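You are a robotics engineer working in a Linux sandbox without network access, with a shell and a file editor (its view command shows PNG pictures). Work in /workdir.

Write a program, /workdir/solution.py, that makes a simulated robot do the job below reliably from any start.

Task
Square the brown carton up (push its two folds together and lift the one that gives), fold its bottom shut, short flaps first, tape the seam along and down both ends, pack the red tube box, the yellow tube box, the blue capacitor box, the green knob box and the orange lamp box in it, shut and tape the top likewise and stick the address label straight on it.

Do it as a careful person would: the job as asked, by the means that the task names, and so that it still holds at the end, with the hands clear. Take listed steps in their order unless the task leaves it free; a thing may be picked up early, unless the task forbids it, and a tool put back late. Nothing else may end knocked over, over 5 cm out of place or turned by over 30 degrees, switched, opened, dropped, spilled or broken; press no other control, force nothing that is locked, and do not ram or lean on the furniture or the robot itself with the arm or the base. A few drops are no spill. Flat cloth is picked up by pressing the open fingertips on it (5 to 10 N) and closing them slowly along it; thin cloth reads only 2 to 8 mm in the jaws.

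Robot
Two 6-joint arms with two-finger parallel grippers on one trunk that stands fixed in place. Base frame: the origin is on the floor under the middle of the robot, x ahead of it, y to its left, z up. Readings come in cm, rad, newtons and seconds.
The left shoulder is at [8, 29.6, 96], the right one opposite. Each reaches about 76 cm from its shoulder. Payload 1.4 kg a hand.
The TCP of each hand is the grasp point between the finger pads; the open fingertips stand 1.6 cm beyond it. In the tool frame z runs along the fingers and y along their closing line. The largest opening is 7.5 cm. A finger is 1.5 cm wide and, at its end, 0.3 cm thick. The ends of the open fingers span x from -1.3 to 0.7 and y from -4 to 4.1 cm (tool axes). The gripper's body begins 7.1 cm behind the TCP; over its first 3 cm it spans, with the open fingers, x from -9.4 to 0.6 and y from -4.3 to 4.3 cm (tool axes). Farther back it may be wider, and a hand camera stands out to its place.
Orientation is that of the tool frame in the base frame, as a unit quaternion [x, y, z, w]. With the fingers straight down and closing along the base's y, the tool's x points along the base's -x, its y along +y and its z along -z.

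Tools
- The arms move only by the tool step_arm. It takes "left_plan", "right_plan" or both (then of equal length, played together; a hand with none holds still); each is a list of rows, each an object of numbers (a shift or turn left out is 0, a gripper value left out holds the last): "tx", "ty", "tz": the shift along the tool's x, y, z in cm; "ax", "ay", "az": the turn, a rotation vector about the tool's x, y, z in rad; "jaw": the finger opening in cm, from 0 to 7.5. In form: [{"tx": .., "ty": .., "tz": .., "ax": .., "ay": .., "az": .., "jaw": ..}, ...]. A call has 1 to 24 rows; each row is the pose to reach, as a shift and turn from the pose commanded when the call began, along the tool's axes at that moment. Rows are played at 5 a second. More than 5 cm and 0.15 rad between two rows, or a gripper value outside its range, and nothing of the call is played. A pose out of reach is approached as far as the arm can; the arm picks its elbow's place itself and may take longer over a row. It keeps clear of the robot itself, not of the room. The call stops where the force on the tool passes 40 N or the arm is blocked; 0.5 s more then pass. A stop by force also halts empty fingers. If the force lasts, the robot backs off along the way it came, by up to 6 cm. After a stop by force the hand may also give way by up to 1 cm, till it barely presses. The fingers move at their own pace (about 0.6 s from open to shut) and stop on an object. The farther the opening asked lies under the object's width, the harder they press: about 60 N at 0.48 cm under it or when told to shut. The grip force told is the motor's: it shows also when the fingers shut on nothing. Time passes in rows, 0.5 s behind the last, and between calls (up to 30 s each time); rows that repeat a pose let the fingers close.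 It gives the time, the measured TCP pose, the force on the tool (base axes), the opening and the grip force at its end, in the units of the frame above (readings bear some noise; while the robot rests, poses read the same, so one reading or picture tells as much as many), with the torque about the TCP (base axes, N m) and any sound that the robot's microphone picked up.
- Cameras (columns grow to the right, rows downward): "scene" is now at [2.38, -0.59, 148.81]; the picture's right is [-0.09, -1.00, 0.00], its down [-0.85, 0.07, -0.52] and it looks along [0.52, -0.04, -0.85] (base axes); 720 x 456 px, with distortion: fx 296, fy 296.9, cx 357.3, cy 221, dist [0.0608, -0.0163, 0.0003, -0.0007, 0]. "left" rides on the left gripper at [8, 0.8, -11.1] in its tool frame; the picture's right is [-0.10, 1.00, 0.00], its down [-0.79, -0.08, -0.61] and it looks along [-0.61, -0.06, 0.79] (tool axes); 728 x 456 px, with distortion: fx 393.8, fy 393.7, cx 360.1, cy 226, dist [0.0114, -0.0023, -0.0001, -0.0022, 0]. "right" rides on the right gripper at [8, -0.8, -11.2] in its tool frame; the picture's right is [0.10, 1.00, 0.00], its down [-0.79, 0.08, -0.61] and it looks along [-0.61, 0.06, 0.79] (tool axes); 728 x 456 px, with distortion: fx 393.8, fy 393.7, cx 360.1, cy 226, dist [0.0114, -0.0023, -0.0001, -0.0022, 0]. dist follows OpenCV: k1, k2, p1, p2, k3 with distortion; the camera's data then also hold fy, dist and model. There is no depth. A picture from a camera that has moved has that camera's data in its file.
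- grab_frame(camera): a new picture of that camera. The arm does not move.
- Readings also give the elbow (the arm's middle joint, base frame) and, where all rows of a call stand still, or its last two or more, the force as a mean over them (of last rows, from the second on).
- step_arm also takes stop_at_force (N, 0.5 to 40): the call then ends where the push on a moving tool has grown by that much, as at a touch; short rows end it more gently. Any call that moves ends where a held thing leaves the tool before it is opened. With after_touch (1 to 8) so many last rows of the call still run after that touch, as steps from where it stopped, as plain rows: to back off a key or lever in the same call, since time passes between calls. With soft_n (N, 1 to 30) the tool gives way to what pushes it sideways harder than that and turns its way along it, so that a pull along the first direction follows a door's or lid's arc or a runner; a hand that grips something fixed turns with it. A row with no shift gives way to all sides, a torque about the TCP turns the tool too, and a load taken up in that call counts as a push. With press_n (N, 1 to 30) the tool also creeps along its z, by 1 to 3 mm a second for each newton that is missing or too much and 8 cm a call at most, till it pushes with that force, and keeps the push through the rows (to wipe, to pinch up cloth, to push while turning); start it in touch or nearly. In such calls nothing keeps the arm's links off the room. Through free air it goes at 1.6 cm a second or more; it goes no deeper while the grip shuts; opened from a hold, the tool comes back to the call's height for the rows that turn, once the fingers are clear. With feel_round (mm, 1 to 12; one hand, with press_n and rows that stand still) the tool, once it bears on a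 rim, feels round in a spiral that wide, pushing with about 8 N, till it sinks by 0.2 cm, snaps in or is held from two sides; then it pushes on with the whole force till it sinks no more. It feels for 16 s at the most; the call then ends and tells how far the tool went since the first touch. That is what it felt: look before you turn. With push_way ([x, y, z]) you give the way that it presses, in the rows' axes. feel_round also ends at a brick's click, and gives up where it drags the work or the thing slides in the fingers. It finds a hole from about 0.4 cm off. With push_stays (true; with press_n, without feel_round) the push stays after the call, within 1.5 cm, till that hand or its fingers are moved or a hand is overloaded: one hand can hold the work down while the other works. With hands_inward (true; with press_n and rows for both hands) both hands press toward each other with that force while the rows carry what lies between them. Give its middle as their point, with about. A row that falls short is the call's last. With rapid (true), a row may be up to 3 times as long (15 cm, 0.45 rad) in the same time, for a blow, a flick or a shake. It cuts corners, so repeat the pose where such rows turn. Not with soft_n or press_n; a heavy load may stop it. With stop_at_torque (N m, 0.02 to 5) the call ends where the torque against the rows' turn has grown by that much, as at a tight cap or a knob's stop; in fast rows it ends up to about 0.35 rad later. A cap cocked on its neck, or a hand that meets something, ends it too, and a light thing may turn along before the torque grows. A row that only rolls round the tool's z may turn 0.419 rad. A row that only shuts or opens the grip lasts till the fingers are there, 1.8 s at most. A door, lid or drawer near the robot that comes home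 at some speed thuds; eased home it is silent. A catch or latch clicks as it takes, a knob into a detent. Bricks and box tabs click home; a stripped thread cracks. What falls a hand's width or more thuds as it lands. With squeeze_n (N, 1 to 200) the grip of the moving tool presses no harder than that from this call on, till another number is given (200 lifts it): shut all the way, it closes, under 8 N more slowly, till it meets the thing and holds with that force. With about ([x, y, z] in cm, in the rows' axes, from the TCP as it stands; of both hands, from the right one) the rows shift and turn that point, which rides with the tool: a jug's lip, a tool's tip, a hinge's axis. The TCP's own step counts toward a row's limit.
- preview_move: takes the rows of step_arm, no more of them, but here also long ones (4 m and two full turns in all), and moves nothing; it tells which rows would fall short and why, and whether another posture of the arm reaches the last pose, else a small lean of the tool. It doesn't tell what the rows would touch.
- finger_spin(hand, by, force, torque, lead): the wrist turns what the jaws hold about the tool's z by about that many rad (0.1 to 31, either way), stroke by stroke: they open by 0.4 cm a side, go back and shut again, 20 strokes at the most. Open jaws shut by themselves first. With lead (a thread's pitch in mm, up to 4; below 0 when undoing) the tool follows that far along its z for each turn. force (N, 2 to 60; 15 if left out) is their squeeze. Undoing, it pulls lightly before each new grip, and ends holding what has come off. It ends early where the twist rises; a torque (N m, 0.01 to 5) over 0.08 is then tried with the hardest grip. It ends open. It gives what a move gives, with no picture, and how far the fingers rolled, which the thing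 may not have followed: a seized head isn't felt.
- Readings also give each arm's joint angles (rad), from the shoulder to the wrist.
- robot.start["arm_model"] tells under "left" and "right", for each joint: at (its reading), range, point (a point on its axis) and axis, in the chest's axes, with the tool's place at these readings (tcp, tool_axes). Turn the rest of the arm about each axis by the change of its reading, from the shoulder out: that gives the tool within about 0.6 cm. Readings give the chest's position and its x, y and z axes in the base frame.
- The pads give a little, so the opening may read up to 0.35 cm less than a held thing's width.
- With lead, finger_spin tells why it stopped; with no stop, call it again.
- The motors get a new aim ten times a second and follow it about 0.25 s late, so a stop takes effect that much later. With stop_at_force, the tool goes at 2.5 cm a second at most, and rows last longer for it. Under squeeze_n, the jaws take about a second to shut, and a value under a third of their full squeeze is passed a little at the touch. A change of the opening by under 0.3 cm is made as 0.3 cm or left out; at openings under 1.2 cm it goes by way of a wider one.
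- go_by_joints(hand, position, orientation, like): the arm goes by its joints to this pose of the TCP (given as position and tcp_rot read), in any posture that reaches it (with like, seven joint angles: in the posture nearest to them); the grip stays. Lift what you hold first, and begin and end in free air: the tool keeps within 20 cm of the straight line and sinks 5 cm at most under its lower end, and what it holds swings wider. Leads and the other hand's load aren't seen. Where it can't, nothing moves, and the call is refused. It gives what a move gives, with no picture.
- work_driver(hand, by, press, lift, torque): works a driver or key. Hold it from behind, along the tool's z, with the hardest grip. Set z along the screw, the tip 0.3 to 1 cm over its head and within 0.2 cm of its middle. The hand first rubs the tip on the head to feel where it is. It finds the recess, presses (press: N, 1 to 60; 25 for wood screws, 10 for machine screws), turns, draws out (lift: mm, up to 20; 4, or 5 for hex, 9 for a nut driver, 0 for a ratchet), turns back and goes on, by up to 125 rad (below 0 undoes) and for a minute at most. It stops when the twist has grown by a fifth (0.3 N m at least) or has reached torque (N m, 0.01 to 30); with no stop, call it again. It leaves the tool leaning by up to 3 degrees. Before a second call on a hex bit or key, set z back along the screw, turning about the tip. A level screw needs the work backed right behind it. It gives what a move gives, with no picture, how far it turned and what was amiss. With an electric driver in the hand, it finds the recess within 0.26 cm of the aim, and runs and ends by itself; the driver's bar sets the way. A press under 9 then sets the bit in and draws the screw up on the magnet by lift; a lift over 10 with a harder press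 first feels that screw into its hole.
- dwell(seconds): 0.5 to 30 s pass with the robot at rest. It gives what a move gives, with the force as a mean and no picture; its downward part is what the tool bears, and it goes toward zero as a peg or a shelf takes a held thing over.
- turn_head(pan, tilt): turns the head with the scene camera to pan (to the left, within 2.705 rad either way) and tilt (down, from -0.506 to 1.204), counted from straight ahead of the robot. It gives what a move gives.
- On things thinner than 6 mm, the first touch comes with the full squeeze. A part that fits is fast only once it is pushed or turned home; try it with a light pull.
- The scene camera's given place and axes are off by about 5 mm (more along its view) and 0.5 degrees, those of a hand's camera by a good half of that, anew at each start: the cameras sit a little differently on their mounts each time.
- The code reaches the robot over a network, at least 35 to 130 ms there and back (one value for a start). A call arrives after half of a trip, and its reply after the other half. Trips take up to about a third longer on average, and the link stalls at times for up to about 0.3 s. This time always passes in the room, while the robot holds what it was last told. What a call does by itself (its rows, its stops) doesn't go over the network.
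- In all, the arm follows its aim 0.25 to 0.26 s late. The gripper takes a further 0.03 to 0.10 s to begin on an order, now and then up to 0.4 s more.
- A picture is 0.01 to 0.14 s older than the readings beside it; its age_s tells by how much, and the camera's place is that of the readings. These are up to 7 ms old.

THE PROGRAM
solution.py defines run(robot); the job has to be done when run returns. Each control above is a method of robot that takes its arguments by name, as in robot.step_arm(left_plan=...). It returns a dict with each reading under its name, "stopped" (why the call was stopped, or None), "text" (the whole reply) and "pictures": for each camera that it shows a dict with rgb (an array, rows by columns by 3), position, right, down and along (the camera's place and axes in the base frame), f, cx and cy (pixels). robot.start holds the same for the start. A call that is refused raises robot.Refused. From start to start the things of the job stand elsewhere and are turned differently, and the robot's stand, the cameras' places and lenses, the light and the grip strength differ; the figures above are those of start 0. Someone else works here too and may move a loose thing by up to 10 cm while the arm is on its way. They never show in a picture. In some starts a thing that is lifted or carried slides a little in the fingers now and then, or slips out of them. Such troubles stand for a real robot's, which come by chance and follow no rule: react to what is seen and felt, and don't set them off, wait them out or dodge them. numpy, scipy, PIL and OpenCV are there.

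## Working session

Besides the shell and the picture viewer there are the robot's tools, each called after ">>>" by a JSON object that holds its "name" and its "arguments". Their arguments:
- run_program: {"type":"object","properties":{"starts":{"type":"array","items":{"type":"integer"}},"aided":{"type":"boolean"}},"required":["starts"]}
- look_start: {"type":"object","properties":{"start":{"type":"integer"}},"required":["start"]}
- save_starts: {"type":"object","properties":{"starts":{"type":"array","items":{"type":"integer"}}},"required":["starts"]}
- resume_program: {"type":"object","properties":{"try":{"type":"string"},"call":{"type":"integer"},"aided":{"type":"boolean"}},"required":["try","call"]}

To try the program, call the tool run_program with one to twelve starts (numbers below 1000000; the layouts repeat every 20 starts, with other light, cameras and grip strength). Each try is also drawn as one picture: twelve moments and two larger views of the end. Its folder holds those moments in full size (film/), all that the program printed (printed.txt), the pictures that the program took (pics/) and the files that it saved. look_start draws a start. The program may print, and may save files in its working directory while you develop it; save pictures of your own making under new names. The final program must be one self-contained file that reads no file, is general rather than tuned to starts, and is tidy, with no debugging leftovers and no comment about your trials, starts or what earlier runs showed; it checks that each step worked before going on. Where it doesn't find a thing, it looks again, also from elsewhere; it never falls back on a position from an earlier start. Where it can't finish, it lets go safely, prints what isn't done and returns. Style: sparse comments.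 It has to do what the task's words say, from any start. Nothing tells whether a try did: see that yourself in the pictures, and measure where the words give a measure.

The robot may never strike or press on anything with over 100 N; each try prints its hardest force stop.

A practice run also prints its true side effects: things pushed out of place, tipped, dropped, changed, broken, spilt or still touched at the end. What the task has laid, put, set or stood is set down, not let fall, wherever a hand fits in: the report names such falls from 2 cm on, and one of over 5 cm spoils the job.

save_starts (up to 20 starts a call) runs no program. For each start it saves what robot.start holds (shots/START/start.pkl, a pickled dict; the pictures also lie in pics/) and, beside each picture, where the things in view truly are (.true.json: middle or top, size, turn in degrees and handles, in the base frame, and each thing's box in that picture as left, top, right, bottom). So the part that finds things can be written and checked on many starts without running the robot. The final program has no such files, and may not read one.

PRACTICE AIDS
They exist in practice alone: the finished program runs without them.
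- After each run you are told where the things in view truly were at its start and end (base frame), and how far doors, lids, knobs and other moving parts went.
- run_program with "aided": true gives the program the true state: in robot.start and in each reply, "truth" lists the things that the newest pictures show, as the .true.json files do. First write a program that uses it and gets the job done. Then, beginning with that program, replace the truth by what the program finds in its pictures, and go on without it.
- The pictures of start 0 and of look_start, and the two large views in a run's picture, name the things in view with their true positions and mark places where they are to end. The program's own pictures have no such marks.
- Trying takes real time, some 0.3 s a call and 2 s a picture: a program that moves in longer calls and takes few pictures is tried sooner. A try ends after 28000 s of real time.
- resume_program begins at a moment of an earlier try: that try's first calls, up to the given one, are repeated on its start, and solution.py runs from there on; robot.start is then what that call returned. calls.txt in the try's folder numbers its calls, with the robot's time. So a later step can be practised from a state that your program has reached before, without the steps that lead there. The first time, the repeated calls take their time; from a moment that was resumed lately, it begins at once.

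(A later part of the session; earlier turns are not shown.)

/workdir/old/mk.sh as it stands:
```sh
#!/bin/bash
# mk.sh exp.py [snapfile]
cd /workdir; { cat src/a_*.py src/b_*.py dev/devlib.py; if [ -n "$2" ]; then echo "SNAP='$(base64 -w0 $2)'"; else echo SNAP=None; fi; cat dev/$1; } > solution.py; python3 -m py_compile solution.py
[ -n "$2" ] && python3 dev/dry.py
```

```bash
cd /workdir && sed -n 470,930p src/d_job.py; cat src/e_run.py
```

```text
        body, (P, R, half) = self.body, self.room[name]
        others = [solid for k, solid in self.room.items() if k not in (name, 'table', 'platform')]

        def way(shift, G):
            P, R, half = self.room[name]
            behind = 0.4 * shift / np.abs(shift @ R / half).max()
            return [tip(P + half[2] * Z - behind + k * shift, G) for k in np.linspace(0, 1, 4 + int(np.linalg.norm(shift) * 1.5))]

        def poses(*option):
            path = way(*option)
            return [standoff(path[0]), raised(path[0], 4), *path[::6], path[-1]]
        body.jaws({arm: 0 for arm in self.arms})
        shifts = [length * rz(angle) @ X for angle in range(0, 360, 12) for length in (5, 8, 11, 14)]
        shifts = [s for s in shifts if all(apart((P + k * s, R, half), other) > 0.3 for k in (0.3, 0.65, 1) for other in others)]
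        shifts.sort(key=lambda s: 0.03 * np.linalg.norm(s) - min(
            max(self.room_to_grip(arm, name, (P + k * s, R), ALL_TILTS[:4]) for arm in self.arms) for k in (0.8, 1)))
        for shift, arm in product(shifts, sorted(self.arms, key=lambda a: a.sign * P[1])):
            # Leaning fingertips hold well only along their closing line.
            angle = np.degrees(np.arctan2(shift[1], shift[0]))
            grips = [rz(angle + skew + 90 * side) @ rx(side * lean) @ DOWN
                     for skew in (0, -15, 15) for lean in (25, 35, 45, 55, -25) for side in (1, -1)]
            grips += [arm.hand(swing, lean) for lean in (0, -10, 10) for swing in (0, 30, -30, 60, -60)]
            G = self.best(arm, grips, lambda G: poses(shift, G), [name, 'table'])
            if self.rate(arm, poses(shift, G), [name, 'table']) > 0:
                break
        else:
            raise Failed(f'the {name} box is out of reach')
        self.rest()
        body.travel(arm, standoff(way(shift, G)[0]))
        if not self.sight.spot(name, [self.sight.shoot(arm)], 3):
            raise Failed(f'the {name} box is not where it seemed to be')
        self.note(name)
        self.stroke({arm: way(shift, G)}, 5)
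        self.search(name)

    def pick(self, arm, name, tilts):
        """Takes a box by its sides with the fingers leaning along it."""
        body, size = self.body, BOXES[name]
        opening = min(size[1] + 2.2, 7.5)
        body.jaws({arm: opening})
        grip = self.reach_for(arm, name, self.box_grips(name, tilts), opening)
        body.jaws({arm: 0}, squeeze_n=14)
        if not size[2] - 0.7 < arm.width < size[1] + 0.5:
            body.jaws({arm: opening})
            raise Failed(f'the fingers missed the {name} box')
        P, R = inverse(grip)
        arm.held = np.array([[*(P + R[:, 0] * x), 3] for x in np.linspace(-1, 1, 3) * (size[0] / 2 - 1.5)])
        arm.cargo = name, compose((0 * Z, rz(0 if grip[1][0, 0] < 0 else 180)), grip)
        del self.room[name]
        P, R = arm.target
        ways = [[(P + aside * k + up * Z, R) for k, up in ((0.4, 1), (1, 2), (1, 4), (1, 7))]
                for aside in [0 * X] + [2.5 * rz(a) @ X for a in range(0, 360, 45)]]
        body.track([{arm: (pose, None)} for pose in self.best(arm, ways, lambda way: way[1:], ['table']) for _ in range(2)])

    def release(self, arm, by):
        if arm.width < 0.8:
            raise Failed(f'the {arm.cargo[0]} box slipped out')
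        self.body.jaws({arm: min(arm.width + by, 7.5)})
        self.drop_cargo(arm)

    def on_table(self, solid):
        (x, y, _), R, half = solid
        (near, left, right), (dx, dy, _) = self.edges, np.abs(R) @ half
        return x - dx > near + 1 and right + 1 < y - dy and y + dy < left - 0.5

    def free_spot(self, arm, name, grip, zones):
        """A place for a box well out of the way, with room for the fingers beside it and beside its neighbours."""
        half, corridor = BOXES[name] / 2, self.corridor()
        others = zones + [(P, R, h + vec(0.7, 2.7, 0) * (k in BOXES) + 2 * (k == 'gun'))
                          for k, (P, R, h) in self.room.items() if k not in ('table', 'platform')]
        spots = []
        for x in np.arange(22, 64, 1.5):
            for y in -arm.sign * np.arange(12, 58, 1.5):
                for spot in (block(x, y, yaw, *half[:2], 2 * half[2]) for yaw in (0, 90, 45, 135)):
                    if self.on_table(spot) and all(apart(spot, other) > 0.5 for other in others):
                        spots.append((min(apart(spot, corridor), 1) + 0.03 * abs(y) - 0.02 * x, *spot[:2]))
        spots.sort(key=lambda s: -s[0])
        arm.width, width = min(arm.width + 2.2, 7.5), arm.width
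        most, best = -np.inf, None
        for merit, P, R in spots:
            for pose in ((P, R @ rz(flip)) for flip in (0, 180) if merit > most):
                rating = self.rate(arm, approach(compose(pose, grip)) + [raised(compose(pose, grip), 8)], ['table'])
                if rating > 0.2 and (worth := merit + 2 * min(rating, self.packable(arm, name, pose), 0.8) - 1.6) > most:
                    most, best = worth, pose
        arm.width = width
        if not best:
            raise Failed(f'no place to put the {name} box aside')
        return best

    def set_down(self, arm, zones):
        body, (name, grip) = self.body, arm.cargo
        self.catch_up(self.sight.shoot())
        pose = self.free_spot(arm, name, grip, zones)
        body.travel(arm, raised(compose(pose, grip), 7))
        body.move(arm, raised(compose(pose, grip), 2), speed=1.2)
        body.settle(arm)
        body.move(arm, compose(pose, grip), speed=0.5)
        self.release(arm, 2)
        body.shift(arm, 8 * Z)
        self.note(name, pose)
        self.intrusions[name] = min(apart(self.room[name], self.corridor()) - 1, 0)

    def put_aside(self, name, zones):
        for _ in range(3):
            arm = self.arm_for(name, ALL_TILTS)
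            if self.room_to_grip(arm, name, self.poses[name], ALL_TILTS) > -0.2:
                break
            self.draw_out(name)
        self.pick(arm, name, ALL_TILTS)
        self.set_down(arm, zones)

    def stage(self):
        """Where the carton is turned."""
        return block(self.bench[0], self.bench[1] + 1, 0, 16.5, 17)

    def corridor(self):
        """Where the hands come low when they roll the carton over."""
        return block(self.bench[0] + 3, self.bench[1] + 2, 0, 8.5, 37.5)

    def make_room(self, more=()):
        zones = [self.stage(), *more]
        for name in sorted(self.unpacked, key=lambda n: -abs(self.poses[n][0][1])):
            box = self.room[name]
            if min(apart(box, zone) for zone in zones) < -0.3 or apart(box, self.corridor()) < self.intrusions.get(name, 0):
                self.attempt(self.put_aside, name, zones)
        self.rest()

    def fetch_far_boxes(self):
        """Fetches the boxes that the upright carton would cut off."""
        for name in self.unpacked:
            if name not in self.intrusions and max(self.packable(arm, name, self.poses[name]) for arm in self.arms) < 0:
                self.attempt(self.put_aside, name, [self.stage(), block(self.carton.x, self.carton.y - 31, 0, 7, 9)])
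        self.rest()

    def pack_box(self, name):
        if max(self.packable(arm, name, self.poses[name]) for arm in self.arms) < -0.3:
            self.put_aside(name, [self.stage()])
        body, c, arm, size = self.body, self.carton, self.arm_for(name, PACKING_TILTS), BOXES[name]
        self.pick(arm, name, PACKING_TILTS)
        ((along, _, up), G), piles = arm.cargo[1], self.piles[arm]
        lane = int(piles[1] < piles[0] - 0.5)
        y = min(1 + 0.165 * np.degrees(np.arcsin(G[0, 2])), 11.1 - size[0] / 2 + along)
        R = rz(c.yaw + arm.sign * 90) @ G
        P = vec(c.x, c.y, FLOOR + piles[lane] + size[2] / 2 + up) + rz(c.yaw) @ vec(LANES[lane], arm.sign * y, 0)
        above, inside = (vec(P[0], P[1], 100), ry(-20) @ R), (vec(P[0], P[1], 90), R)
        body.travel(arm, above)
        body.move(arm, inside, speed=1.2)
        body.settle(arm)
        body.move(arm, (P + 2 * Z, R), speed=1.2)
        body.move(arm, (P, R), speed=0.5)
        height = size[2] if arm.width > size[1] - 0.6 else size[1]
        self.release(arm, 1)
        piles[lane] += height
        self.unpacked.remove(name)
        body.move(arm, inside, above, speed=1.5)

    def pack(self):
        while self.unpacked:
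            self.attempt(lambda name: name in self.unpacked and self.pack_box(name), self.unpacked[0])
        self.look()

    # ---- flaps

    def bend_short_flaps(self):
        """Creases both short flaps inward, far enough that they stay low."""
        self.bring(*self.bench, 0, 3, 6)
        body, c = self.body, self.carton
        angles = [130 if not any(piles) else 125 if max(piles) < 5.5 else 102 for piles in map(self.piles.get, self.arms[::-1])]

        def hand(arm, a, out):
            s, k = np.sin(np.radians(a)), np.cos(np.radians(a))
            return c.at(vec(0, -arm.sign * (LONG - 0.1 - 6.5 * s + (0.4 + out) * k), 6.5 * k + (0.4 + out) * s - 0.35),
                        ry(-5) @ rx(arm.sign * np.interp(a, [0, 90], [60, 35])) @ rz(arm.sign * 90) @ DOWN)

        def hands(a, out=0):
            return {arm: (hand(arm, min(a, most), out), None) for arm, most in zip(self.arms, angles)}
        for arm, (pose, _) in hands(0, 4).items():
            body.travel(arm, pose, jaw=0)
        body.track([hands(a) for a in steps(-25, max(angles), 25)])
        body.wait(12)
        body.track([hands(a) for a in steps(max(angles), 65, 8)] + [hands(65, out) for out in steps(0, 7, 4)])
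        self.place(replace(c, flaps=2))
        if self.shows(self.look(), c):
            self.place(replace(self.carton, flaps=4))
            raise Failed('the short flaps still stand')

    def ramp(self, side, angle, up=0, y=5.8, force=0):
        """The left hand's belly on the edge of the near (+1) or far (-1) long flap, which it folds by bearing down."""
        arm = self.left
        R = (arm.hand(85, np.interp(angle, [10, 50, 90], [42, 58, 72]), -90) if side > 0
             else arm.hand(90, 70, np.interp(angle, [20, 60], [62, 72])))
        edge = R @ vec(-7.8, -2.1 * np.sign(R[2, 1]), -7.1)
        a = np.radians(angle)
        slope = min(np.arctan2(edge[2], side * edge[0]), np.pi / 2 - a)
        point = vec(side * (FLAP * np.sin(a) - SHORT - 3.2 * np.cos(slope)), y, FLAP * np.cos(a) + 0.2 + up - 3.2 * np.sin(slope))
        way = vec(side * np.sin(slope) * np.interp(angle, [20, 50], [1, 0.3]), 0, -np.cos(slope))
        return self.carton.push(point, R, force * 4.4 / np.sin(slope + max(a, 0.175)) * way)

    def fold(self, side, *angles):
        """Folds a long flap through these angles, bearing down harder where it lags."""
        body, arm = self.body, self.left

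        def lag():
            P, R = arm.target
            return arm.tip[2] - P[2] - TIP * R[2, 2]
        for first, last in zip(angles, angles[1:]):
            body.track([{arm: self.ramp(side, a, force=min(1.3, 0.3 + a / 14))} for a in steps(first, last, (last - first) // 4)])
            for force in (1.7, 2.1, 2.5):
                if lag() > 0.7:
                    body.track([{arm: self.ramp(side, last, force=force)}] * 3)
        if lag() > 1.6:
            raise Failed('a long flap does not fold')

    def shut(self):
        """Folds the long flaps over the short ones and leaves the left hand on the seam."""
        self.bring(*self.aslant, 2.5, 5)
        body, c, left, right = self.body, self.carton, self.left, self.right
        R = ry(-5) @ rx(42) @ rz(-90) @ DOWN
        body.travel(left, self.ramp(-1, 0, 4, y=16)[0], jaw=0)
        body.travel(right, c.at(vec(-2.5, -6, 10), R), jaw=0)
        body.move(right, c.at(vec(-3, 6.5, 7), R))
        body.track([{right: c.push(vec(-3, 6.5, z), R, -np.interp(z, [-0.8, 3], [3.5, 0]) * Z)} for z in steps(7, -0.8, 10)])
        body.move(left, self.ramp(-1, 0, 3)[0], self.ramp(-1, 0, 0.3)[0], speed=1.2)
        self.fold(-1, 0, 32, 52)
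        body.move(right, c.at(vec(-3.5, 6.5, 2.5), R), c.at(vec(-3.5, -15, 4), ry(-8) @ R))
        self.fold(-1, 52, 90)
        R = right.hand(70, 50)
        body.move(right, c.at(vec(3, -6, 4), R))
        body.track([{right: c.push(vec(3, -6, z), R, -np.interp(z, [0.4, 2], [10, 0]) * Z)} for z in steps(4, 0.4, 7)])
        if abs(right.tip[2] - c.frame[0][2] - 0.3) > 1.5:
            raise Failed('the far flap is not under the finger')
        body.move(left, self.ramp(-1, 90, 3)[0], self.ramp(-1, 90, 5, y=16)[0])
        body.travel(left, self.best(left, [self.ramp(1, 0, 3, y)[0] for y in (16, 13, 10, 7)], lambda pose: [pose], ['carton']))
        body.move(left, self.ramp(1, 0, 3)[0], self.ramp(1, 0, 0.3)[0], speed=1.2)
        self.fold(1, 0, 32, 52, 90)
        self.hold()
        body.shift(right, vec(0, -5, 6), speed=1.2)
        self.place(replace(c, flaps=0))
        if left.tip[2] > c.frame[0][2] + 1.8:
            raise Failed('the long flaps do not shut')
        self.look()

    def hold(self, force=13):
        self.body.press({self.left: -force * Z}, at=vec(-3.5, 0, -1.5))
        self.left.busy = True

    def hold_again(self):
        self.body.travel(self.left, self.ramp(1, 90, 6, y=12)[0], jaw=0)
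        self.body.move(self.left, self.ramp(1, 90, 2)[0], self.ramp(1, 90)[0], speed=1.2)
        self.hold()

    def let_go(self):
        self.left.busy = False
        self.body.press({self.left: 0 * Z}, 3, at=vec(-3.5, 0, -1.5))
        self.body.shift(self.left, rz(self.carton.yaw) @ vec(0, 3, 4))

    # ---- tape

    def take_gun(self, grip):
        body, arm = self.body, self.right
        body.jaws({arm: 4.6})
        self.reach_for(arm, 'gun', [grip], 4.6)
        self.gun_home = self.gun_home or self.poses['gun']
        body.jaws({arm: 0}, squeeze_n=200)
        if not 1.5 < arm.width < 2.7:
            body.jaws({arm: 4.6})
            raise Failed('the fingers missed the tape gun')
        del self.room['gun'], self.room['roller']
        self.hold_gun(grip)
        body.shift(arm, 8 * Z, speed=1.2)

    @property
    def grip(self):
        return self.right.cargo[1]

    def hold_gun(self, grip):
        P, R = inverse(grip)
        self.right.cargo = 'gun', grip
        self.right.weight = 4 * Z, P + R @ GUN_WEIGHT
        self.right.held = np.c_[P + GUN_BALLS[:, :3] @ R.T, GUN_BALLS[:, 3]]

    def check_gun(self):
        if self.right.width < 1.5:
            raise Failed('the tape gun slipped out')
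        if self.grip[1][0, 0] > 0:
            self.hold_gun(self.sight.gun_grip(self.right, self.grip))

    def lay_gun(self, gun):
        body, arm = self.body, self.right
        body.travel(arm, raised(compose(gun, self.grip), 8))
        self.check_gun()
        pose = compose(gun, self.grip)
        body.move(arm, raised(pose, 1.5), speed=1.2)
        body.settle(arm)
        body.move(arm, pose, speed=0.5)
        self.drop_cargo(arm)
        self.note('gun', gun)
        body.move(arm, pose)
        body.jaws({arm: 4.6})
        body.shift(arm, 8 * Z)

    def park_gun(self):
        """Lays the gun beside the bench, turned so that the hand can take it for taping."""
        x, y = self.bench
        others = [self.corridor(), block(x + 2.5, y - 35, 0, 5.5, 7), *(self.room[k] for k in ('card', *self.unpacked))]
        spots = [(vec(a, b, TABLE + THINGS['gun'][1]), rz(yaw)) for a in range(46, 62)
                 for b in np.arange(self.edges[2] + 5, -36, 1.5) for yaw in (55, 65, 75)]

        def merit(spot):
            balls = [(P, np.eye(3), vec(r, r, r) * 0.9) for P, r in zip(placed(spot, GUN_BALLS[:, :3]), GUN_BALLS[:, 3])]
            reach = min(self.right.solve(*pose)[1] for grip in (TURNING_GRIP, TAPING_GRIP) for pose in approach(compose(spot, grip)))
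            return (min(2, *(apart(ball, other) for ball in balls for other in others)) + 15 * min(reach, 0.15)
                    - 0.03 * np.linalg.norm(spot[0][:2] - (52, -43)) - 0.01 * abs(heading(spot[1]) - 65))
        self.gun_spot = max(spots, key=merit)
        self.take_gun(TURNING_GRIP)
        self.lay_gun(self.gun_spot)

    def return_gun(self):
        self.take_gun(TURNING_GRIP)
        self.lay_gun(self.gun_home)
        if np.linalg.norm(self.search('gun')[0] - self.gun_home[0]) > 2.5:
            raise Failed('the tape gun is not back in its place')

    def gun_at(self, y, z, tilt, ahead=0, up=0):
        """The right hand's pose and force with the roller at (y, z) in the seam's plane."""
        R = rx(-tilt) @ np.column_stack([-Z, -Y, -X])
        gun = compose(self.carton.frame, (vec(0, y, z + 0.2) - R @ ROLLER, R))
        return compose(gun, self.grip), rz(self.carton.yaw) @ vec(0, ahead, up)

    def roll(self, *legs):
        """Moves the roller on to each (y, z, tilt, push ahead, push up) in so many rows; gives what was heard."""
        points = [self.roller]
        for *point, rows in legs:
            points += steps(points[-1], point, rows)
        self.body.heard, self.roller = '', points[-1]
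        self.body.track([{self.right: self.gun_at(*p)} for p in points[1:]], at=placed(inverse(self.grip), ROLLER))
        return self.body.heard

    def strip(self, force):
        """Tape from halfway up the right end, over the edge and past the middle of the seam, which the left hand holds."""
        body, arm, wall, top = self.body, self.right, -LONG - 1.2, -force - 2
        if not self.left.busy:
            self.hold_again()
        self.take_gun(TAPING_GRIP)
        body.travel(arm, self.gun_at(wall - 5, -4, 0)[0])
        self.check_gun()
        self.hold(22)
        self.roller = wall - 1.5, -4.8, 5, 0, 0
        body.move(arm, self.gun_at(*self.roller)[0], speed=1)
        body.settle(arm)
        if 'rip' not in self.roll((wall, -4.8, 5, 0, 0, 4), (wall, -4.8, 5, force, 0, 7), (wall, -1.5, 5, force - 1, 1, 8)):
            raise Failed('the tape does not take on the end')
        # The tape bridges the edge only if the roller comes down again within about 3 cm of it.
        heard = self.roll((wall, -1, 5, 1, 0, 5), (wall, 2.3, 5, 0, 0, 5), (-10.3, 2.2, 10, 0, 0, 5),
                          (-10.3, 1.2, 10, 0, -2, 3), (-10.3, 1.2, 10, 0, top, 5))
        if placed(compose(arm.pose(), inverse(self.grip)), ROLLER)[2] < self.carton.frame[0][2]:
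            raise Failed('the roller did not get over the edge')
        heard += self.roll((-8.8, 1.2, 12, 1.5, top, 3), (0, 1.2, 15, 1.5, top, 14))
        if 'snap' in heard or 'rip' not in heard:
            raise Failed('the tape does not take on the seam')
        self.let_go()
        self.rest(self.left)
        self.roll((3.5, 1.2, 15, 1.5, top, 6), (3.5, 1.2, 15, 0, 0, 5), (3.5, 4, 10, 0, 0, 3), (-10, 12, 0, 0, 0, 8))
        self.lay_gun(self.gun_spot)

    def taped(self):
        """Whether tape shows down the right end and along the right half of the seam."""
        arm, middle = self.right, placed(self.carton.end, -2.5 * Y)
        turns = [arm.hand(90 + self.carton.yaw / 2 - swing, lean) for swing in (0, 20) for lean in (35, 45)]
        self.body.travel(arm, self.best(arm, [(middle - 12 * R[:, 2], R) for R in turns], lambda pose: [pose]))
        close, wide = self.sight.shoot(arm), self.look()
        return close.taped(self.carton.end, range(-4, 0)).all() and wide.taped(self.carton.seam, range(-11, 1)).all()

    def tape_half(self):
        for force in (10, 11.5, 13, 13, 14):
            self.tried(self.strip, force)
            if not self.left.busy and self.taped():
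                return
        raise Failed('the tape does not hold')

    def seal(self):
        """Shuts the flaps and tapes the seam from both ends."""
        self.attempt(self.bend_short_flaps)
        self.attempt(self.shut)
        self.tape_half()
        aim = (*self.bench, 0) if self.carton.stance == 'inverted' else self.aslant
        self.turn_round(aim[2])
        self.bring(*aim, 3, 6)
        self.tape_half()

    # ---- label

    def label_at(self, angle, up=0, back=0):
        """The left hand's pose when the label's free end is at its place and it slopes by this angle."""
        a = np.radians(angle)
        return self.carton.at(vec(LABEL_PLACE, 9.4 * np.cos(a) - 5.7 + back, 9.4 * np.sin(a) + up), rz(-90) @ LABEL_GRIP[1])

    def peel_label(self):
        body, arm, label = self.body, self.left, self.search('label')
        P, R = compose(label, LABEL_GRIP)
        body.travel(arm, standoff((P, R)), jaw=3.5)
        body.move(arm, (P - 4 * label[1][:, 0], R), speed=1.5)
        body.settle(arm)
        body.move(arm, (P, R), speed=0.8)
        body.jaws({arm: 0}, squeeze_n=200)
        for by, speed in (((0, 0, 2), 0.4), ((-1, 0, 3), 0.5), ((-3, 0, 4), 0.7), ((-6, 0, 4), 1)):
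            body.shift(arm, label[1] @ by, speed=speed)
        del self.room['label']
        arm.held = np.array([[0, -1, 6, 4], [0, -2, 9, 4]])
        body.travel(arm, self.label_at(37, 5))
        arm.held = arm.held[:0]
        self.sight.shoot()

    def stick_label(self):
        body, left, right, held = self.body, self.left, self.right, self.label_at
        self.look()
        self.peel_label()
        c, x = self.carton, LABEL_PLACE
        body.move(left, held(37, 1), speed=1)
        body.settle(left)
        body.move(left, *(held(angle) for angle in (37, 30, 20, 10, 5)), speed=0.45)
        G = right.hand(70, 30)
        body.travel(right, c.at(vec(x, -4.3, 4), G), jaw=0)
        body.move(right, c.at(vec(x, -4.3, 0.3), G), speed=0.8)
        body.press({right: -8 * Z})
        body.move(left, held(5, 0.7), jaws={left: 1.5})
        body.move(left, held(5, 0.7, 4), speed=0.5)
        body.move(left, held(10, 4, 5), speed=1.5)
        H = self.flank(left, [c], -2.5)
        body.travel(left, c.at(vec(-2, LONG + 4, 1.5), H), jaw=6)
        body.move(left, c.at(vec(-2, LONG + 2, -2.5), H), c.at(vec(-2, LONG + 0.2, -2.5), H), speed=1)
        for lane in (x, x - 2.4, x + 2.4):
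            body.move(right, raised(right.target, 1.5), c.at(vec(lane, -5, 1.8), G))
            body.move(right, c.at(vec(lane, -5, 0.3), G), speed=0.8)
            body.press({right: -6 * Z, left: rz(c.yaw) @ (-2 * Y)}, 3)
            body.track([{right: c.push(vec(lane, y, 0.3), G, vec(0, 2, -6))} for y in steps(-5, 5.6, 12)])
            body.press({right: 0 * Z, left: 0 * Z}, 3)
        body.shift(left, rz(c.yaw) @ (3 * Y))
        body.glide({arm: raised(arm.target, 5) for arm in self.arms})
        view = self.look()
        (_, R), score = view.fit(THINGS['label'][0], compose(self.carton.frame, (vec(x, 0, 0.2), rz(90))), 4, 30)
        if score < 0.4 or abs(wrap(heading(R) - self.carton.yaw - 90, 180)) > 5:
            raise Failed('the label is not straight on the carton')

    def steps(self):
        return [('look over the table', self.survey),
                ('lay the tape gun ready', lambda: self.attempt(self.park_gun)),
                ('square the carton up', self.square_up),
                ('turn it bottom up', self.turn_bottom_up),
                ('shut and tape its bottom', self.seal),
                ('stand it upright', self.stand_upright),
                ('pack the boxes', self.pack),
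                ('shut and tape its top', self.seal),
                ('put the tape gun back', lambda: self.attempt(self.return_gun)),
                ('stick the label on', self.stick_label)]


def run(robot):
    body = Body(robot)
    job = Job(body, Sight(body))
    todo = job.steps()
    while todo:
        try:
            todo[0][1]()
        except (Failed, robot.Refused) as trouble:
            print(f'Stopped: {trouble}. Not done: {", ".join(what for what, _ in todo)}.')
            return job.give_up()
        todo.pop(0)
    print('Done.')
```

```bash
cd /workdir && cat tmp/g7.py; cat dev/mk.sh; cat dev/live.py; cat dev/x3.py; cat dev/e2v.py; ls runs | tail -20
```

```text
exec(open('dev/e2v.py').read())
import re
rows=[]
for run in ['074_start3','074_start0','074_start11','074_start15','074_start18','075_start18']:
    L=open('runs/%s/log.txt'%run).read().split('\n')
    for i,l in enumerate(L):
        m=re.match(r'#(\d+)   grip',l)
        if not m: continue
        n=int(m[1]); job,v,tr=load(run,n); t=tr['red tape gun']; arm=job.right
        nxt=[x.split(']')[-1].strip() for x in L[i+1:i+4] if 'roller' in x]
        if not nxt: continue
        g=job.sight.gun_grip(arm,job.grip); H=arm.pose()
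        G0=compose(H,inverse(TAPING_GRIP))
        c=placed(inverse(G0),np.array(t['centre'])); h=placed(inverse(G0),np.array(t['handles'][0]))
        pitch=np.degrees(np.arctan2(c[2]-h[2],c[0]-h[0]))
        zgrip=h[2]+(c[2]-h[2])*(-7.7-h[0])/(c[0]-h[0])
        Ge=compose(H,inverse(g)); est=placed(inverse(G0),placed(Ge,ROLLER)); zr=c[2]+np.tan(np.radians(pitch))*14.5
        ep=np.degrees(np.arcsin((G0[1].T@Ge[1])[2,0]))
        print(run[4:],n,'c',c,'h',h,'pitch %.1f (est %.1f) zgrip %.2f | roller z true %.1f est %.1f diff %.1f'%(pitch,ep,zgrip,zr,est[2],zr-est[2]),[x.replace(' ','').replace('rip','r').split('w')[0] for x in nxt])
print(t)
#!/bin/bash
# mk.sh [-f] | [script-lines|file.py [snapfile]]
cd /workdir
if [ "$1" == "-f" ]; then cat src/[a-e]_*.py > solution.py
else { cat src/[a-d]_*.py dev/live.py; if [ -n "$2" ]; then echo "SNAP='$(base64 -w0 $2)'"; else echo SNAP=None; fi
 if [ -f "$1" ]; then cat $1; elif [ -n "$1" ]; then echo "def script(job):"; echo "    $1"; fi; } > solution.py; fi
python3 -m py_compile solution.py


# ---- dev harness
import pickle, builtins, base64, traceback, io, time, sys
np.set_printoptions(precision=1, suppress=True, linewidth=170)
_log = open('log.txt', 'w')
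def log(*a):
    builtins.print(*a, file=_log, flush=True)
def print(*a):
    log('#%d PRINT' % SPY.n, *a); builtins.print(*a)
NAMES = {'gun': 'red tape gun', 'label': 'address label', 'red': 'red tube box', 'yellow': 'yellow tube box', 'blue': 'blue capacitor box', 'green': 'green knob box', 'orange': 'orange lamp box', 'carton': 'brown carton'}
SKIP = ('drive', 'track', 'glide', 'move', 'shift', 'travel', '<listcomp>', '<dictcomp>', '<genexpr>', '<lambda>', 'press', 'jaws', 'f', 'w', 'attempt', 'where', 'run', 'settle', 'wait')
def where():
    st = [x for x in traceback.extract_stack() if x.name in globals().get('KNOWN', ()) and x.name not in SKIP]
    return '/'.join(x.name for x in st[-3:]) + ':%d' % st[-1].lineno if st else ''
KNOWN = set(dir(Job)) | set(dir(Body)) | set(dir(Sight))
_calls = open('where.txt', 'w')
class Spy:
    def __init__(s, robot, n=0):
        s.r, s.n, s.start, s.Refused = robot, n, robot.start, robot.Refused
        s.truth = {}; s.seen = {}; s.last = robot.start; s.eat(robot.start); s.body = None; s.heard = ''
    def eat(s, r):
        t = r.get('truth')
        if t:
            t = t['things'] if isinstance(t, dict) else t
            s.seen = {x['name']: x for x in t}; s.truth.update(s.seen)
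    def __getattr__(s, k):
        if k.startswith('__'): raise AttributeError(k)
        def f(**kw):
            r = getattr(s.r, k)(**kw); s.n += 1; s.eat(r); w = where(); r0 = r
            if 'time_s' in r: s.last = r
            if r.get('stopped'): log('#%d STOP' % s.n, w, r['stopped'], '|', np.array(r['left_contact_force']), np.array(r['right_contact_force']))
            h = ' '.join(l for l in r.get('text', '').split('\n') if l.startswith('heard'))
            if h and 'roll' not in w: log('#%d' % s.n, w, h[:100])
            b = s.body
            if b:
                o = ''
                for a in b.arms:
                    a.read(s.last); P1, R1 = a.target
                    o += ' %s %s e%s f%s w%.2f' % (a.side[0].upper(), a.tip, a.tip - P1 - TIP * R1[:, 2], a.force.round(), a.width)
                builtins.print(s.n, '%.0f' % s.last['time_s'], w, o, file=_calls, flush=True)
                if k == 'grab_frame':
                    p = r['pictures'][kw['camera']]
                    pickle.dump((p, r.get('truth'), {a.side: (a.q, (a.offset, a.bias), a.width) for a in b.arms}, state(False)), open('p%03d_%s.pkl' % (s.n, kw['camera']), 'wb'))
            return r
        return f
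class P_(pickle.Pickler):
    def persistent_id(s, o):
        if isinstance(o, Spy): return 'spy'
        if isinstance(o, type) and globals().get(o.__name__) is o and o.__module__ == Job.__module__: return o.__name__
class U_(pickle.Unpickler):
    def persistent_load(s, k): return SPY if k == 'spy' else globals()[k]
def state(_=None):
    f = io.BytesIO(); P_(f, 2).dump(JOB); return f.getvalue()
def angles():
    return ' '.join('%s=%.0f' % (''.join(w[0] for w in n.split()[2:]), x['now']) for n, x in sorted(SPY.seen.items()) if 'now' in x and 'carton' in n)
def true_carton(g):
    t = SPY.seen; c = t.get('brown carton'); i = t.get('brown carton inside')
    if not c: return ''
    yaw = g.yaw + wrap(c['yaw'] + 90 - g.yaw, 180); p = np.array(c['centre'])
    if g.stance == 'lying':
        a = t.get('brown carton left wall', t.get('brown carton back wall'))
        if a: yaw = g.yaw + wrap(np.degrees(np.arctan2(a['axis'][1], a['axis'][0])) - g.yaw, 180)
    elif g.stance != 'flat':
        n = rz(c['yaw'] + 90) @ X; p = np.array(i['top']) if i else p + 8.6 * n * np.sign(n @ (g.middle - p))
    return 'err %s z %.1f tilt %s' % (vec(g.x - p[0], g.y - p[1], g.yaw - yaw), p[2], c['tilt'])
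def wrap_method(cls, name, after=None, before=None):
    old = getattr(cls, name)
    def w(self, *a, **k):
        if before: before(self, *a)
        r = old(self, *a, **k)
        if after: after(self, r, *a)
        return r
    setattr(cls, name, w)
def on_carton(s, r, view, g, *a):
    if g.stance == 'flat' and g.angle > 2 and r[1] < 0.66: return
    c = r[0]; log('#%d   carton' % SPY.n, c.stance, c.flaps if c.stance != 'flat' else c.angle, vec(c.x, c.y, c.yaw), 'moved', vec(c.x - g.x, c.y - g.y, c.yaw - g.yaw), '%.2f' % r[1], true_carton(c), angles())
def on_measure(s, r, name, view, reach=None):
    t = SPY.seen.get(NAMES.get(name)) or SPY.truth.get(NAMES.get(name)); (P, R), sc = r; e = ''
    if t and name != 'carton':
        yaw = t['yaw'] + (0 if name == 'gun' else 90); T = np.array(t['centre']) + (rz(yaw) @ vec(3.8, 1.05, 0) if name == 'gun' else 0)
        e = np.r_[P - T, wrap(heading(R) - yaw, 360 if name == 'gun' else 180)]
    if view.arm or not reach and (sc < THINGS[name][3] + 0.1 or len(e) and np.abs(e[:3]).max() > 1):
        log('#%d   %s' % (SPY.n, name), view.camera.name, np.r_[P[:2], heading(R)], '%.2f' % sc, 'err', e, 'tilt', t and t.get('tilt'))
def on_grip(s, r, arm, grip):
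    g, sc = r, float(r is not grip); t = SPY.seen.get('red tape gun'); e = ''
    if t:
        P, Q = compose(arm.pose(), inverse(g)); e = 'err %s %s' % (Q.T @ (P + Q @ vec(-3.8, -1.05, 0) - t['centre']), Q.T @ (np.array(t['handles'][0]) - P))
    log('#%d   grip' % SPY.n, g[0], 'turn', np.degrees(rotvec(g[1] @ grip[1].T)), '%.2f' % sc, e, 'w %.2f' % arm.width)
wrap_method(Sight, 'carton', on_carton); wrap_method(Sight, 'measure', on_measure); wrap_method(Sight, 'gun_grip', on_grip)
def on_roll(job, r, *legs):
    P = placed(inverse(job.carton.frame), compose(compose(job.right.pose(), inverse(job.grip)), (ROLLER, DOWN))[0]) - 0.2 * Z
    log('#%d   roller' % SPY.n, P, 'aim', np.array(legs[-1][:2]), 'f', (job.right.force @ rz(job.carton.yaw)).round(), job.body.heard.replace("heard: ", " "), "w %.2f" % job.right.width)
wrap_method(Job, 'roll', on_roll)
def marker(name):
    def before(job, *a):
        log('#%d t=%.0f %s' % (SPY.n, SPY.last['time_s'], name), *[x if isinstance(x, str) else np.round(x, 1) for x in a if isinstance(x, (str, int, float))])
        if name in SNAPS: pickle.dump((SPY.n, SPY.truth, state()), open('snap_%03d_%s.pkl' % (SPY.n, name), 'wb'))
    wrap_method(Job, name, before=before)
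SNAPS = 'park_gun square_up turn_bottom_up seal shut strip turn_round stand_upright pack pack_box return_gun stick_label'.split()
for _n in SNAPS + 'push_folds put_aside draw_out stroke slide spin tumble bend_short_flaps recover search'.split():
    if hasattr(Job, _n): marker(_n)
def pic(cam='scene'):
    SPY.grab_frame(camera=cam); log('#%d pic' % SPY.n, cam, angles())
def run(robot):
    global SPY, JOB
    SPY = Spy(robot); t0 = time.time()
    if SNAP:
        SPY.n, truth, st = pickle.loads(base64.b64decode(SNAP)); SPY.truth = {**truth, **SPY.truth}; JOB = U_(io.BytesIO(st)).load()
    else:
        body = Body(SPY); JOB = Job(body, Sight(body))
    SPY.body = JOB.body
    try:
        script(JOB)
        print('Done.')
    except (Failed, robot.Refused) as trouble:
        print('Stopped:', trouble); log(' | '.join('%s:%d' % (x.name, x.lineno) for x in traceback.extract_tb(trouble.__traceback__) if x.name not in SKIP))
        pic()
        if GIVE_UP: JOB.give_up()
    except Exception:
        log(traceback.format_exc()); builtins.print('EXC')
    log('END #%d t=%.0f real %.0f' % (SPY.n, SPY.last['time_s'], time.time() - t0))
GIVE_UP = False
def script(job, first=0, last=99):
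    for what, step in job.steps()[first:last]: step()
whole = script
def diag(tag, cam='scene'):
    b = JOB.body; SPY.grab_frame(camera=cam); o = ''
    for a in b.arms:
        P1, R1 = a.target; o += ' %s e%s f%s' % (a.side[0].upper(), a.tip - P1 - TIP * R1[:, 2], a.force.round())
    log('#%d' % SPY.n, tag, o, true_carton(JOB.carton), angles())
def pack_pic(job, r, name):
    for arm in job.arms:
        if np.abs(arm.goal - HOME).max() > 0.2: pic(arm.side)
wrap_method(Job, 'pack_box', pack_pic)
"""offline access to pictures saved by the live harness"""
import glob,pickle,sys,io,os
exec(''.join(open(f).read() for f in sorted(glob.glob('/workdir/src/[a-d]_*.py'))))
np.set_printoptions(precision=2, suppress=True, linewidth=170)
class Fake:
    Refused=RuntimeError
    def grab_frame(s,camera): return {'pictures':{camera:s.pic}}
class U_(pickle.Unpickler):
    def persistent_load(s,k): return s.fake if k=='spy' else globals()[k]
def load(run,n):
    f=glob.glob('/workdir/runs/%s/p%03d_*.pkl'%(run if '_' in str(run) else '%03d_*'%int(run),n))[0]
    p,tr,arms,st=pickle.load(open(f,'rb')); u=U_(io.BytesIO(st)); u.fake=Fake(); u.fake.pic=p; job=u.load()
    job.sight.shapes.update({k:v[0] for k,v in THINGS.items() if k!='carton'})
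    side=f.split('_')[-1][:-4]; arm={'left':job.left,'right':job.right}.get(side)
    tr=tr and {t['name']:t for t in (tr['things'] if isinstance(tr,dict) else tr)}
    return job,job.sight.shoot(arm),tr
def bgr(v,shade=True):
    im=np.ascontiguousarray(v.rgb[:,:,::-1]).copy()
    if shade: im[v.clear==0]=im[v.clear==0]*0.7+np.array([60,0,0])
    return im
def draw(im,v,shape,pose,col=(0,255,0)):
    for t,c in shape:
        p,n,_=v.outline(placed(pose,c),160)
        for u in v.pixels(p): cv2.circle(im,tuple(np.int32(u+.5)),1,col,-1)
    return im
def sheet(ims,cols,name='/workdir/tmp/o.png',k=1):
    h,w=max(i.shape[0] for i in ims),max(i.shape[1] for i in ims)
    ims=[np.pad(i if i.ndim==3 else np.repeat(np.uint8(i*255)[...,None],3,2),((0,h-i.shape[0]),(0,w-i.shape[1]),(0,0))) for i in ims]
    ims+=[ims[0]*0]*(-len(ims)%cols)
    cv2.imwrite(name,cv2.resize(np.vstack([np.hstack(ims[i:i+cols]) for i in range(0,len(ims),cols)]),None,fx=k,fy=k,interpolation=cv2.INTER_AREA if k<1 else cv2.INTER_CUBIC))
def vortho(v,O,A,B,ra,rb,s=30,g=1):
    a=np.arange(ra[0],ra[1],1/s); b=np.arange(rb[1],rb[0],-1/s)
    uv=v.pixels(np.array(O)+a[None,:,None]*np.array(A)+b[:,None,None]*np.array(B)).astype(np.float32)
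    im=cv2.remap(np.ascontiguousarray(v.rgb[:,:,::-1]),uv[...,0],uv[...,1],cv2.INTER_CUBIC); im=(255*(im/255.)**0.7).astype(np.uint8)
    for x in range(int(ra[0]),int(ra[1]),g):
        for y in range(int(rb[0]),int(rb[1])+1,g): cv2.circle(im,(int((x-ra[0])*s),int((rb[1]-y)*s)),3 if x%(5*g)==0 and y%(5*g)==0 else 1,(0,0,255) if x==y==0 else (255,255,0),-1)
    return im
def truegun(tr):
    t=tr['red tape gun']; R=rz(t['yaw']); return np.array(t['centre'])+R@vec(3.8,1.05,0),R
066_start3
067_start3
068_start0
068_start11
068_start15
068_start18
068_start3
068_start8
069_start0
070_start0
071_start0
072_start0
073_start0
074_start0
074_start11
074_start15
074_start18
074_start3
074_start8
075_start18
```

```bash
cd /workdir && python3 tmp/g7.py 2>&1 | cut -c1-230
```

```text
start3 277 c [-3.21 -0.98  0.2 ] h [-12.5   -2.75   0.29] pitch -0.6 (est 1.9) zgrip 0.24 | roller z true 0.0 est 0.6 diff -0.6 ['r,r', 'r', 'r,snap']
start3 324 c [-3.14 -1.04  0.24] h [-12.53  -2.73   0.32] pitch -0.5 (est 1.2) zgrip 0.28 | roller z true 0.1 est 0.4 diff -0.3 ['r,r', 'r', 'r,r,r']
start3 404 c [-3.31 -1.14 -0.18] h [-12.61  -2.83   0.06] pitch -1.5 (est 0.1) zgrip -0.07 | roller z true -0.6 est 0.0 diff -0.6 ['r,r', 'r', 'r,r,r']
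start3 645 c [-3.31 -1.01 -0.31] h [-12.61  -2.78  -0.19] pitch -0.8 (est -2.1) zgrip -0.25 | roller z true -0.5 est -0.7 diff 0.2 ['r,snap,r,r', 'r', 'r,r,r']
start3 726 c [-3.31 -1.   -1.1 ] h [-12.61  -2.79  -0.88] pitch -1.3 (est -7.6) zgrip -1.00 | roller z true -1.4 est -2.4 diff 1.0 ['r,snap,r,r', 'r', 'r,r,r']
start3 773 c [-3.25 -1.05  0.05] h [-12.55  -2.84   0.16] pitch -0.7 (est 0.0) zgrip 0.10 | roller z true -0.1 est 0.0 diff -0.1 ['r,r', 'r', 'r,r,r']
start0 385 c [-3.35 -0.97  0.35] h [-12.73  -2.7    0.45] pitch -0.6 (est 0.3) zgrip 0.40 | roller z true 0.2 est 0.1 diff 0.1 ['r,r', 'r', 'r,r,r']
start0 465 c [-3.26 -0.98  0.27] h [-12.65  -2.83   0.35] pitch -0.4 (est 2.1) zgrip 0.31 | roller z true 0.2 est 0.7 diff -0.5 ['r,r', 'r', 'r,r']
start0 706 c [-3.16 -0.99  0.  ] h [-12.46  -2.69   0.17] pitch -1.0 (est 1.8) zgrip 0.08 | roller z true -0.3 est 0.6 diff -0.8 ['r,r', 'r', 'r,r,r']
start0 787 c [-3.16 -1.03  0.13] h [-12.45  -2.77   0.3 ] pitch -1.0 (est 0.5) zgrip 0.21 | roller z true -0.1 est 0.2 diff -0.3 ['r,r', 'r', 'r,r,r']
start11 281 c [-3.19 -0.61 -0.19] h [-12.48  -2.43   0.25] pitch -2.7 (est 0.3) zgrip 0.02 | roller z true -0.9 est 0.1 diff -1.0 ['r', '', 'snap']
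start11 319 c [-3.12 -0.66 -0.92] h [-12.49  -2.42  -0.07] pitch -5.2 (est -5.3) zgrip -0.50 | roller z true -2.2 est -1.7 diff -0.5 ['r,r', 'r', 'r,r']
start11 399 c [-3.25 -0.73 -0.51] h [-12.56  -2.42  -0.4 ] pitch -0.7 (est -3.1) zgrip -0.46 | roller z true -0.7 est -1.0 diff 0.3 ['r', 'snap,r', 'r,r,r']
start11 445 c [-3.12 -0.69 -1.44] h [-12.52  -2.41  -1.29] pitch -0.9 (est -8.8) zgrip -1.37 | roller z true -1.7 est -2.8 diff 1.1 ['']
start11 481 c [-3.1  -0.69 -1.21] h [-12.4   -2.43  -0.6 ] pitch -3.7 (est -5.1) zgrip -0.91 | roller z true -2.2 est -1.6 diff -0.5 ['r', 'snap,r', 'r,r,r']
start15 316 c [-3.32 -0.82  0.42] h [-12.62  -2.66   0.64] pitch -1.4 (est 6.9) zgrip 0.52 | roller z true 0.1 est 2.2 diff -2.2 ['']
start15 352 c [-3.23 -0.7  -0.24] h [-12.62  -2.59  -0.02] pitch -1.4 (est 2.9) zgrip -0.13 | roller z true -0.6 est 0.9 diff -1.5 ['r,r', 'r,r', 'r,snap']
start15 399 c [-3.26 -0.73 -0.05] h [-12.55  -2.62   0.08] pitch -0.8 (est 3.9) zgrip 0.01 | roller z true -0.3 est 1.3 diff -1.5 ['r', 'r', 'snap']
start18 314 c [-2.92 -0.83 -1.63] h [-12.21  -2.58  -0.11] pitch -9.3 (est -17.5) zgrip -0.85 | roller z true -4.0 est -5.6 diff 1.6 ['']
start18 350 c [-2.58 -0.79 -0.58] h [-11.89  -2.57  -0.08] pitch -3.1 (est -7.9) zgrip -0.31 | roller z true -1.4 est -2.6 diff 1.2 ['r', 'r', 'r,r,r']
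start18 430 c [-3.05 -0.8   0.05] h [-12.35  -2.61   0.1 ] pitch -0.3 (est 5.3) zgrip 0.07 | roller z true -0.0 est 1.8 diff -1.8 ['']
start18 466 c [-3.26 -0.92 -0.16] h [-12.56  -2.74   0.64] pitch -4.9 (est 2.7) zgrip 0.22 | roller z true -1.4 est 0.9 diff -2.3 ['']
start18 502 c [-2.72 -0.81 -0.01] h [-12.02  -2.62   0.66] pitch -4.1 (est 3.2) zgrip 0.35 | roller z true -1.0 est 1.1 diff -2.1 ['']
start18 430 c [-3.16 -0.84  0.21] h [-12.56  -2.64   0.47] pitch -1.6 (est 5.7) zgrip 0.34 | roller z true -0.2 est 1.9 diff -2.1 ['']
{'name': 'red tape gun', 'centre': [49.7, -51.7, 84.2], 'size': [30.7, 12.5, 5.8], 'yaw': 55.0, 'tilt': 8, 'foot_top_z': [79.2, 89.2], 'handles': [[45.7, -60.2, 85.5]]}
```

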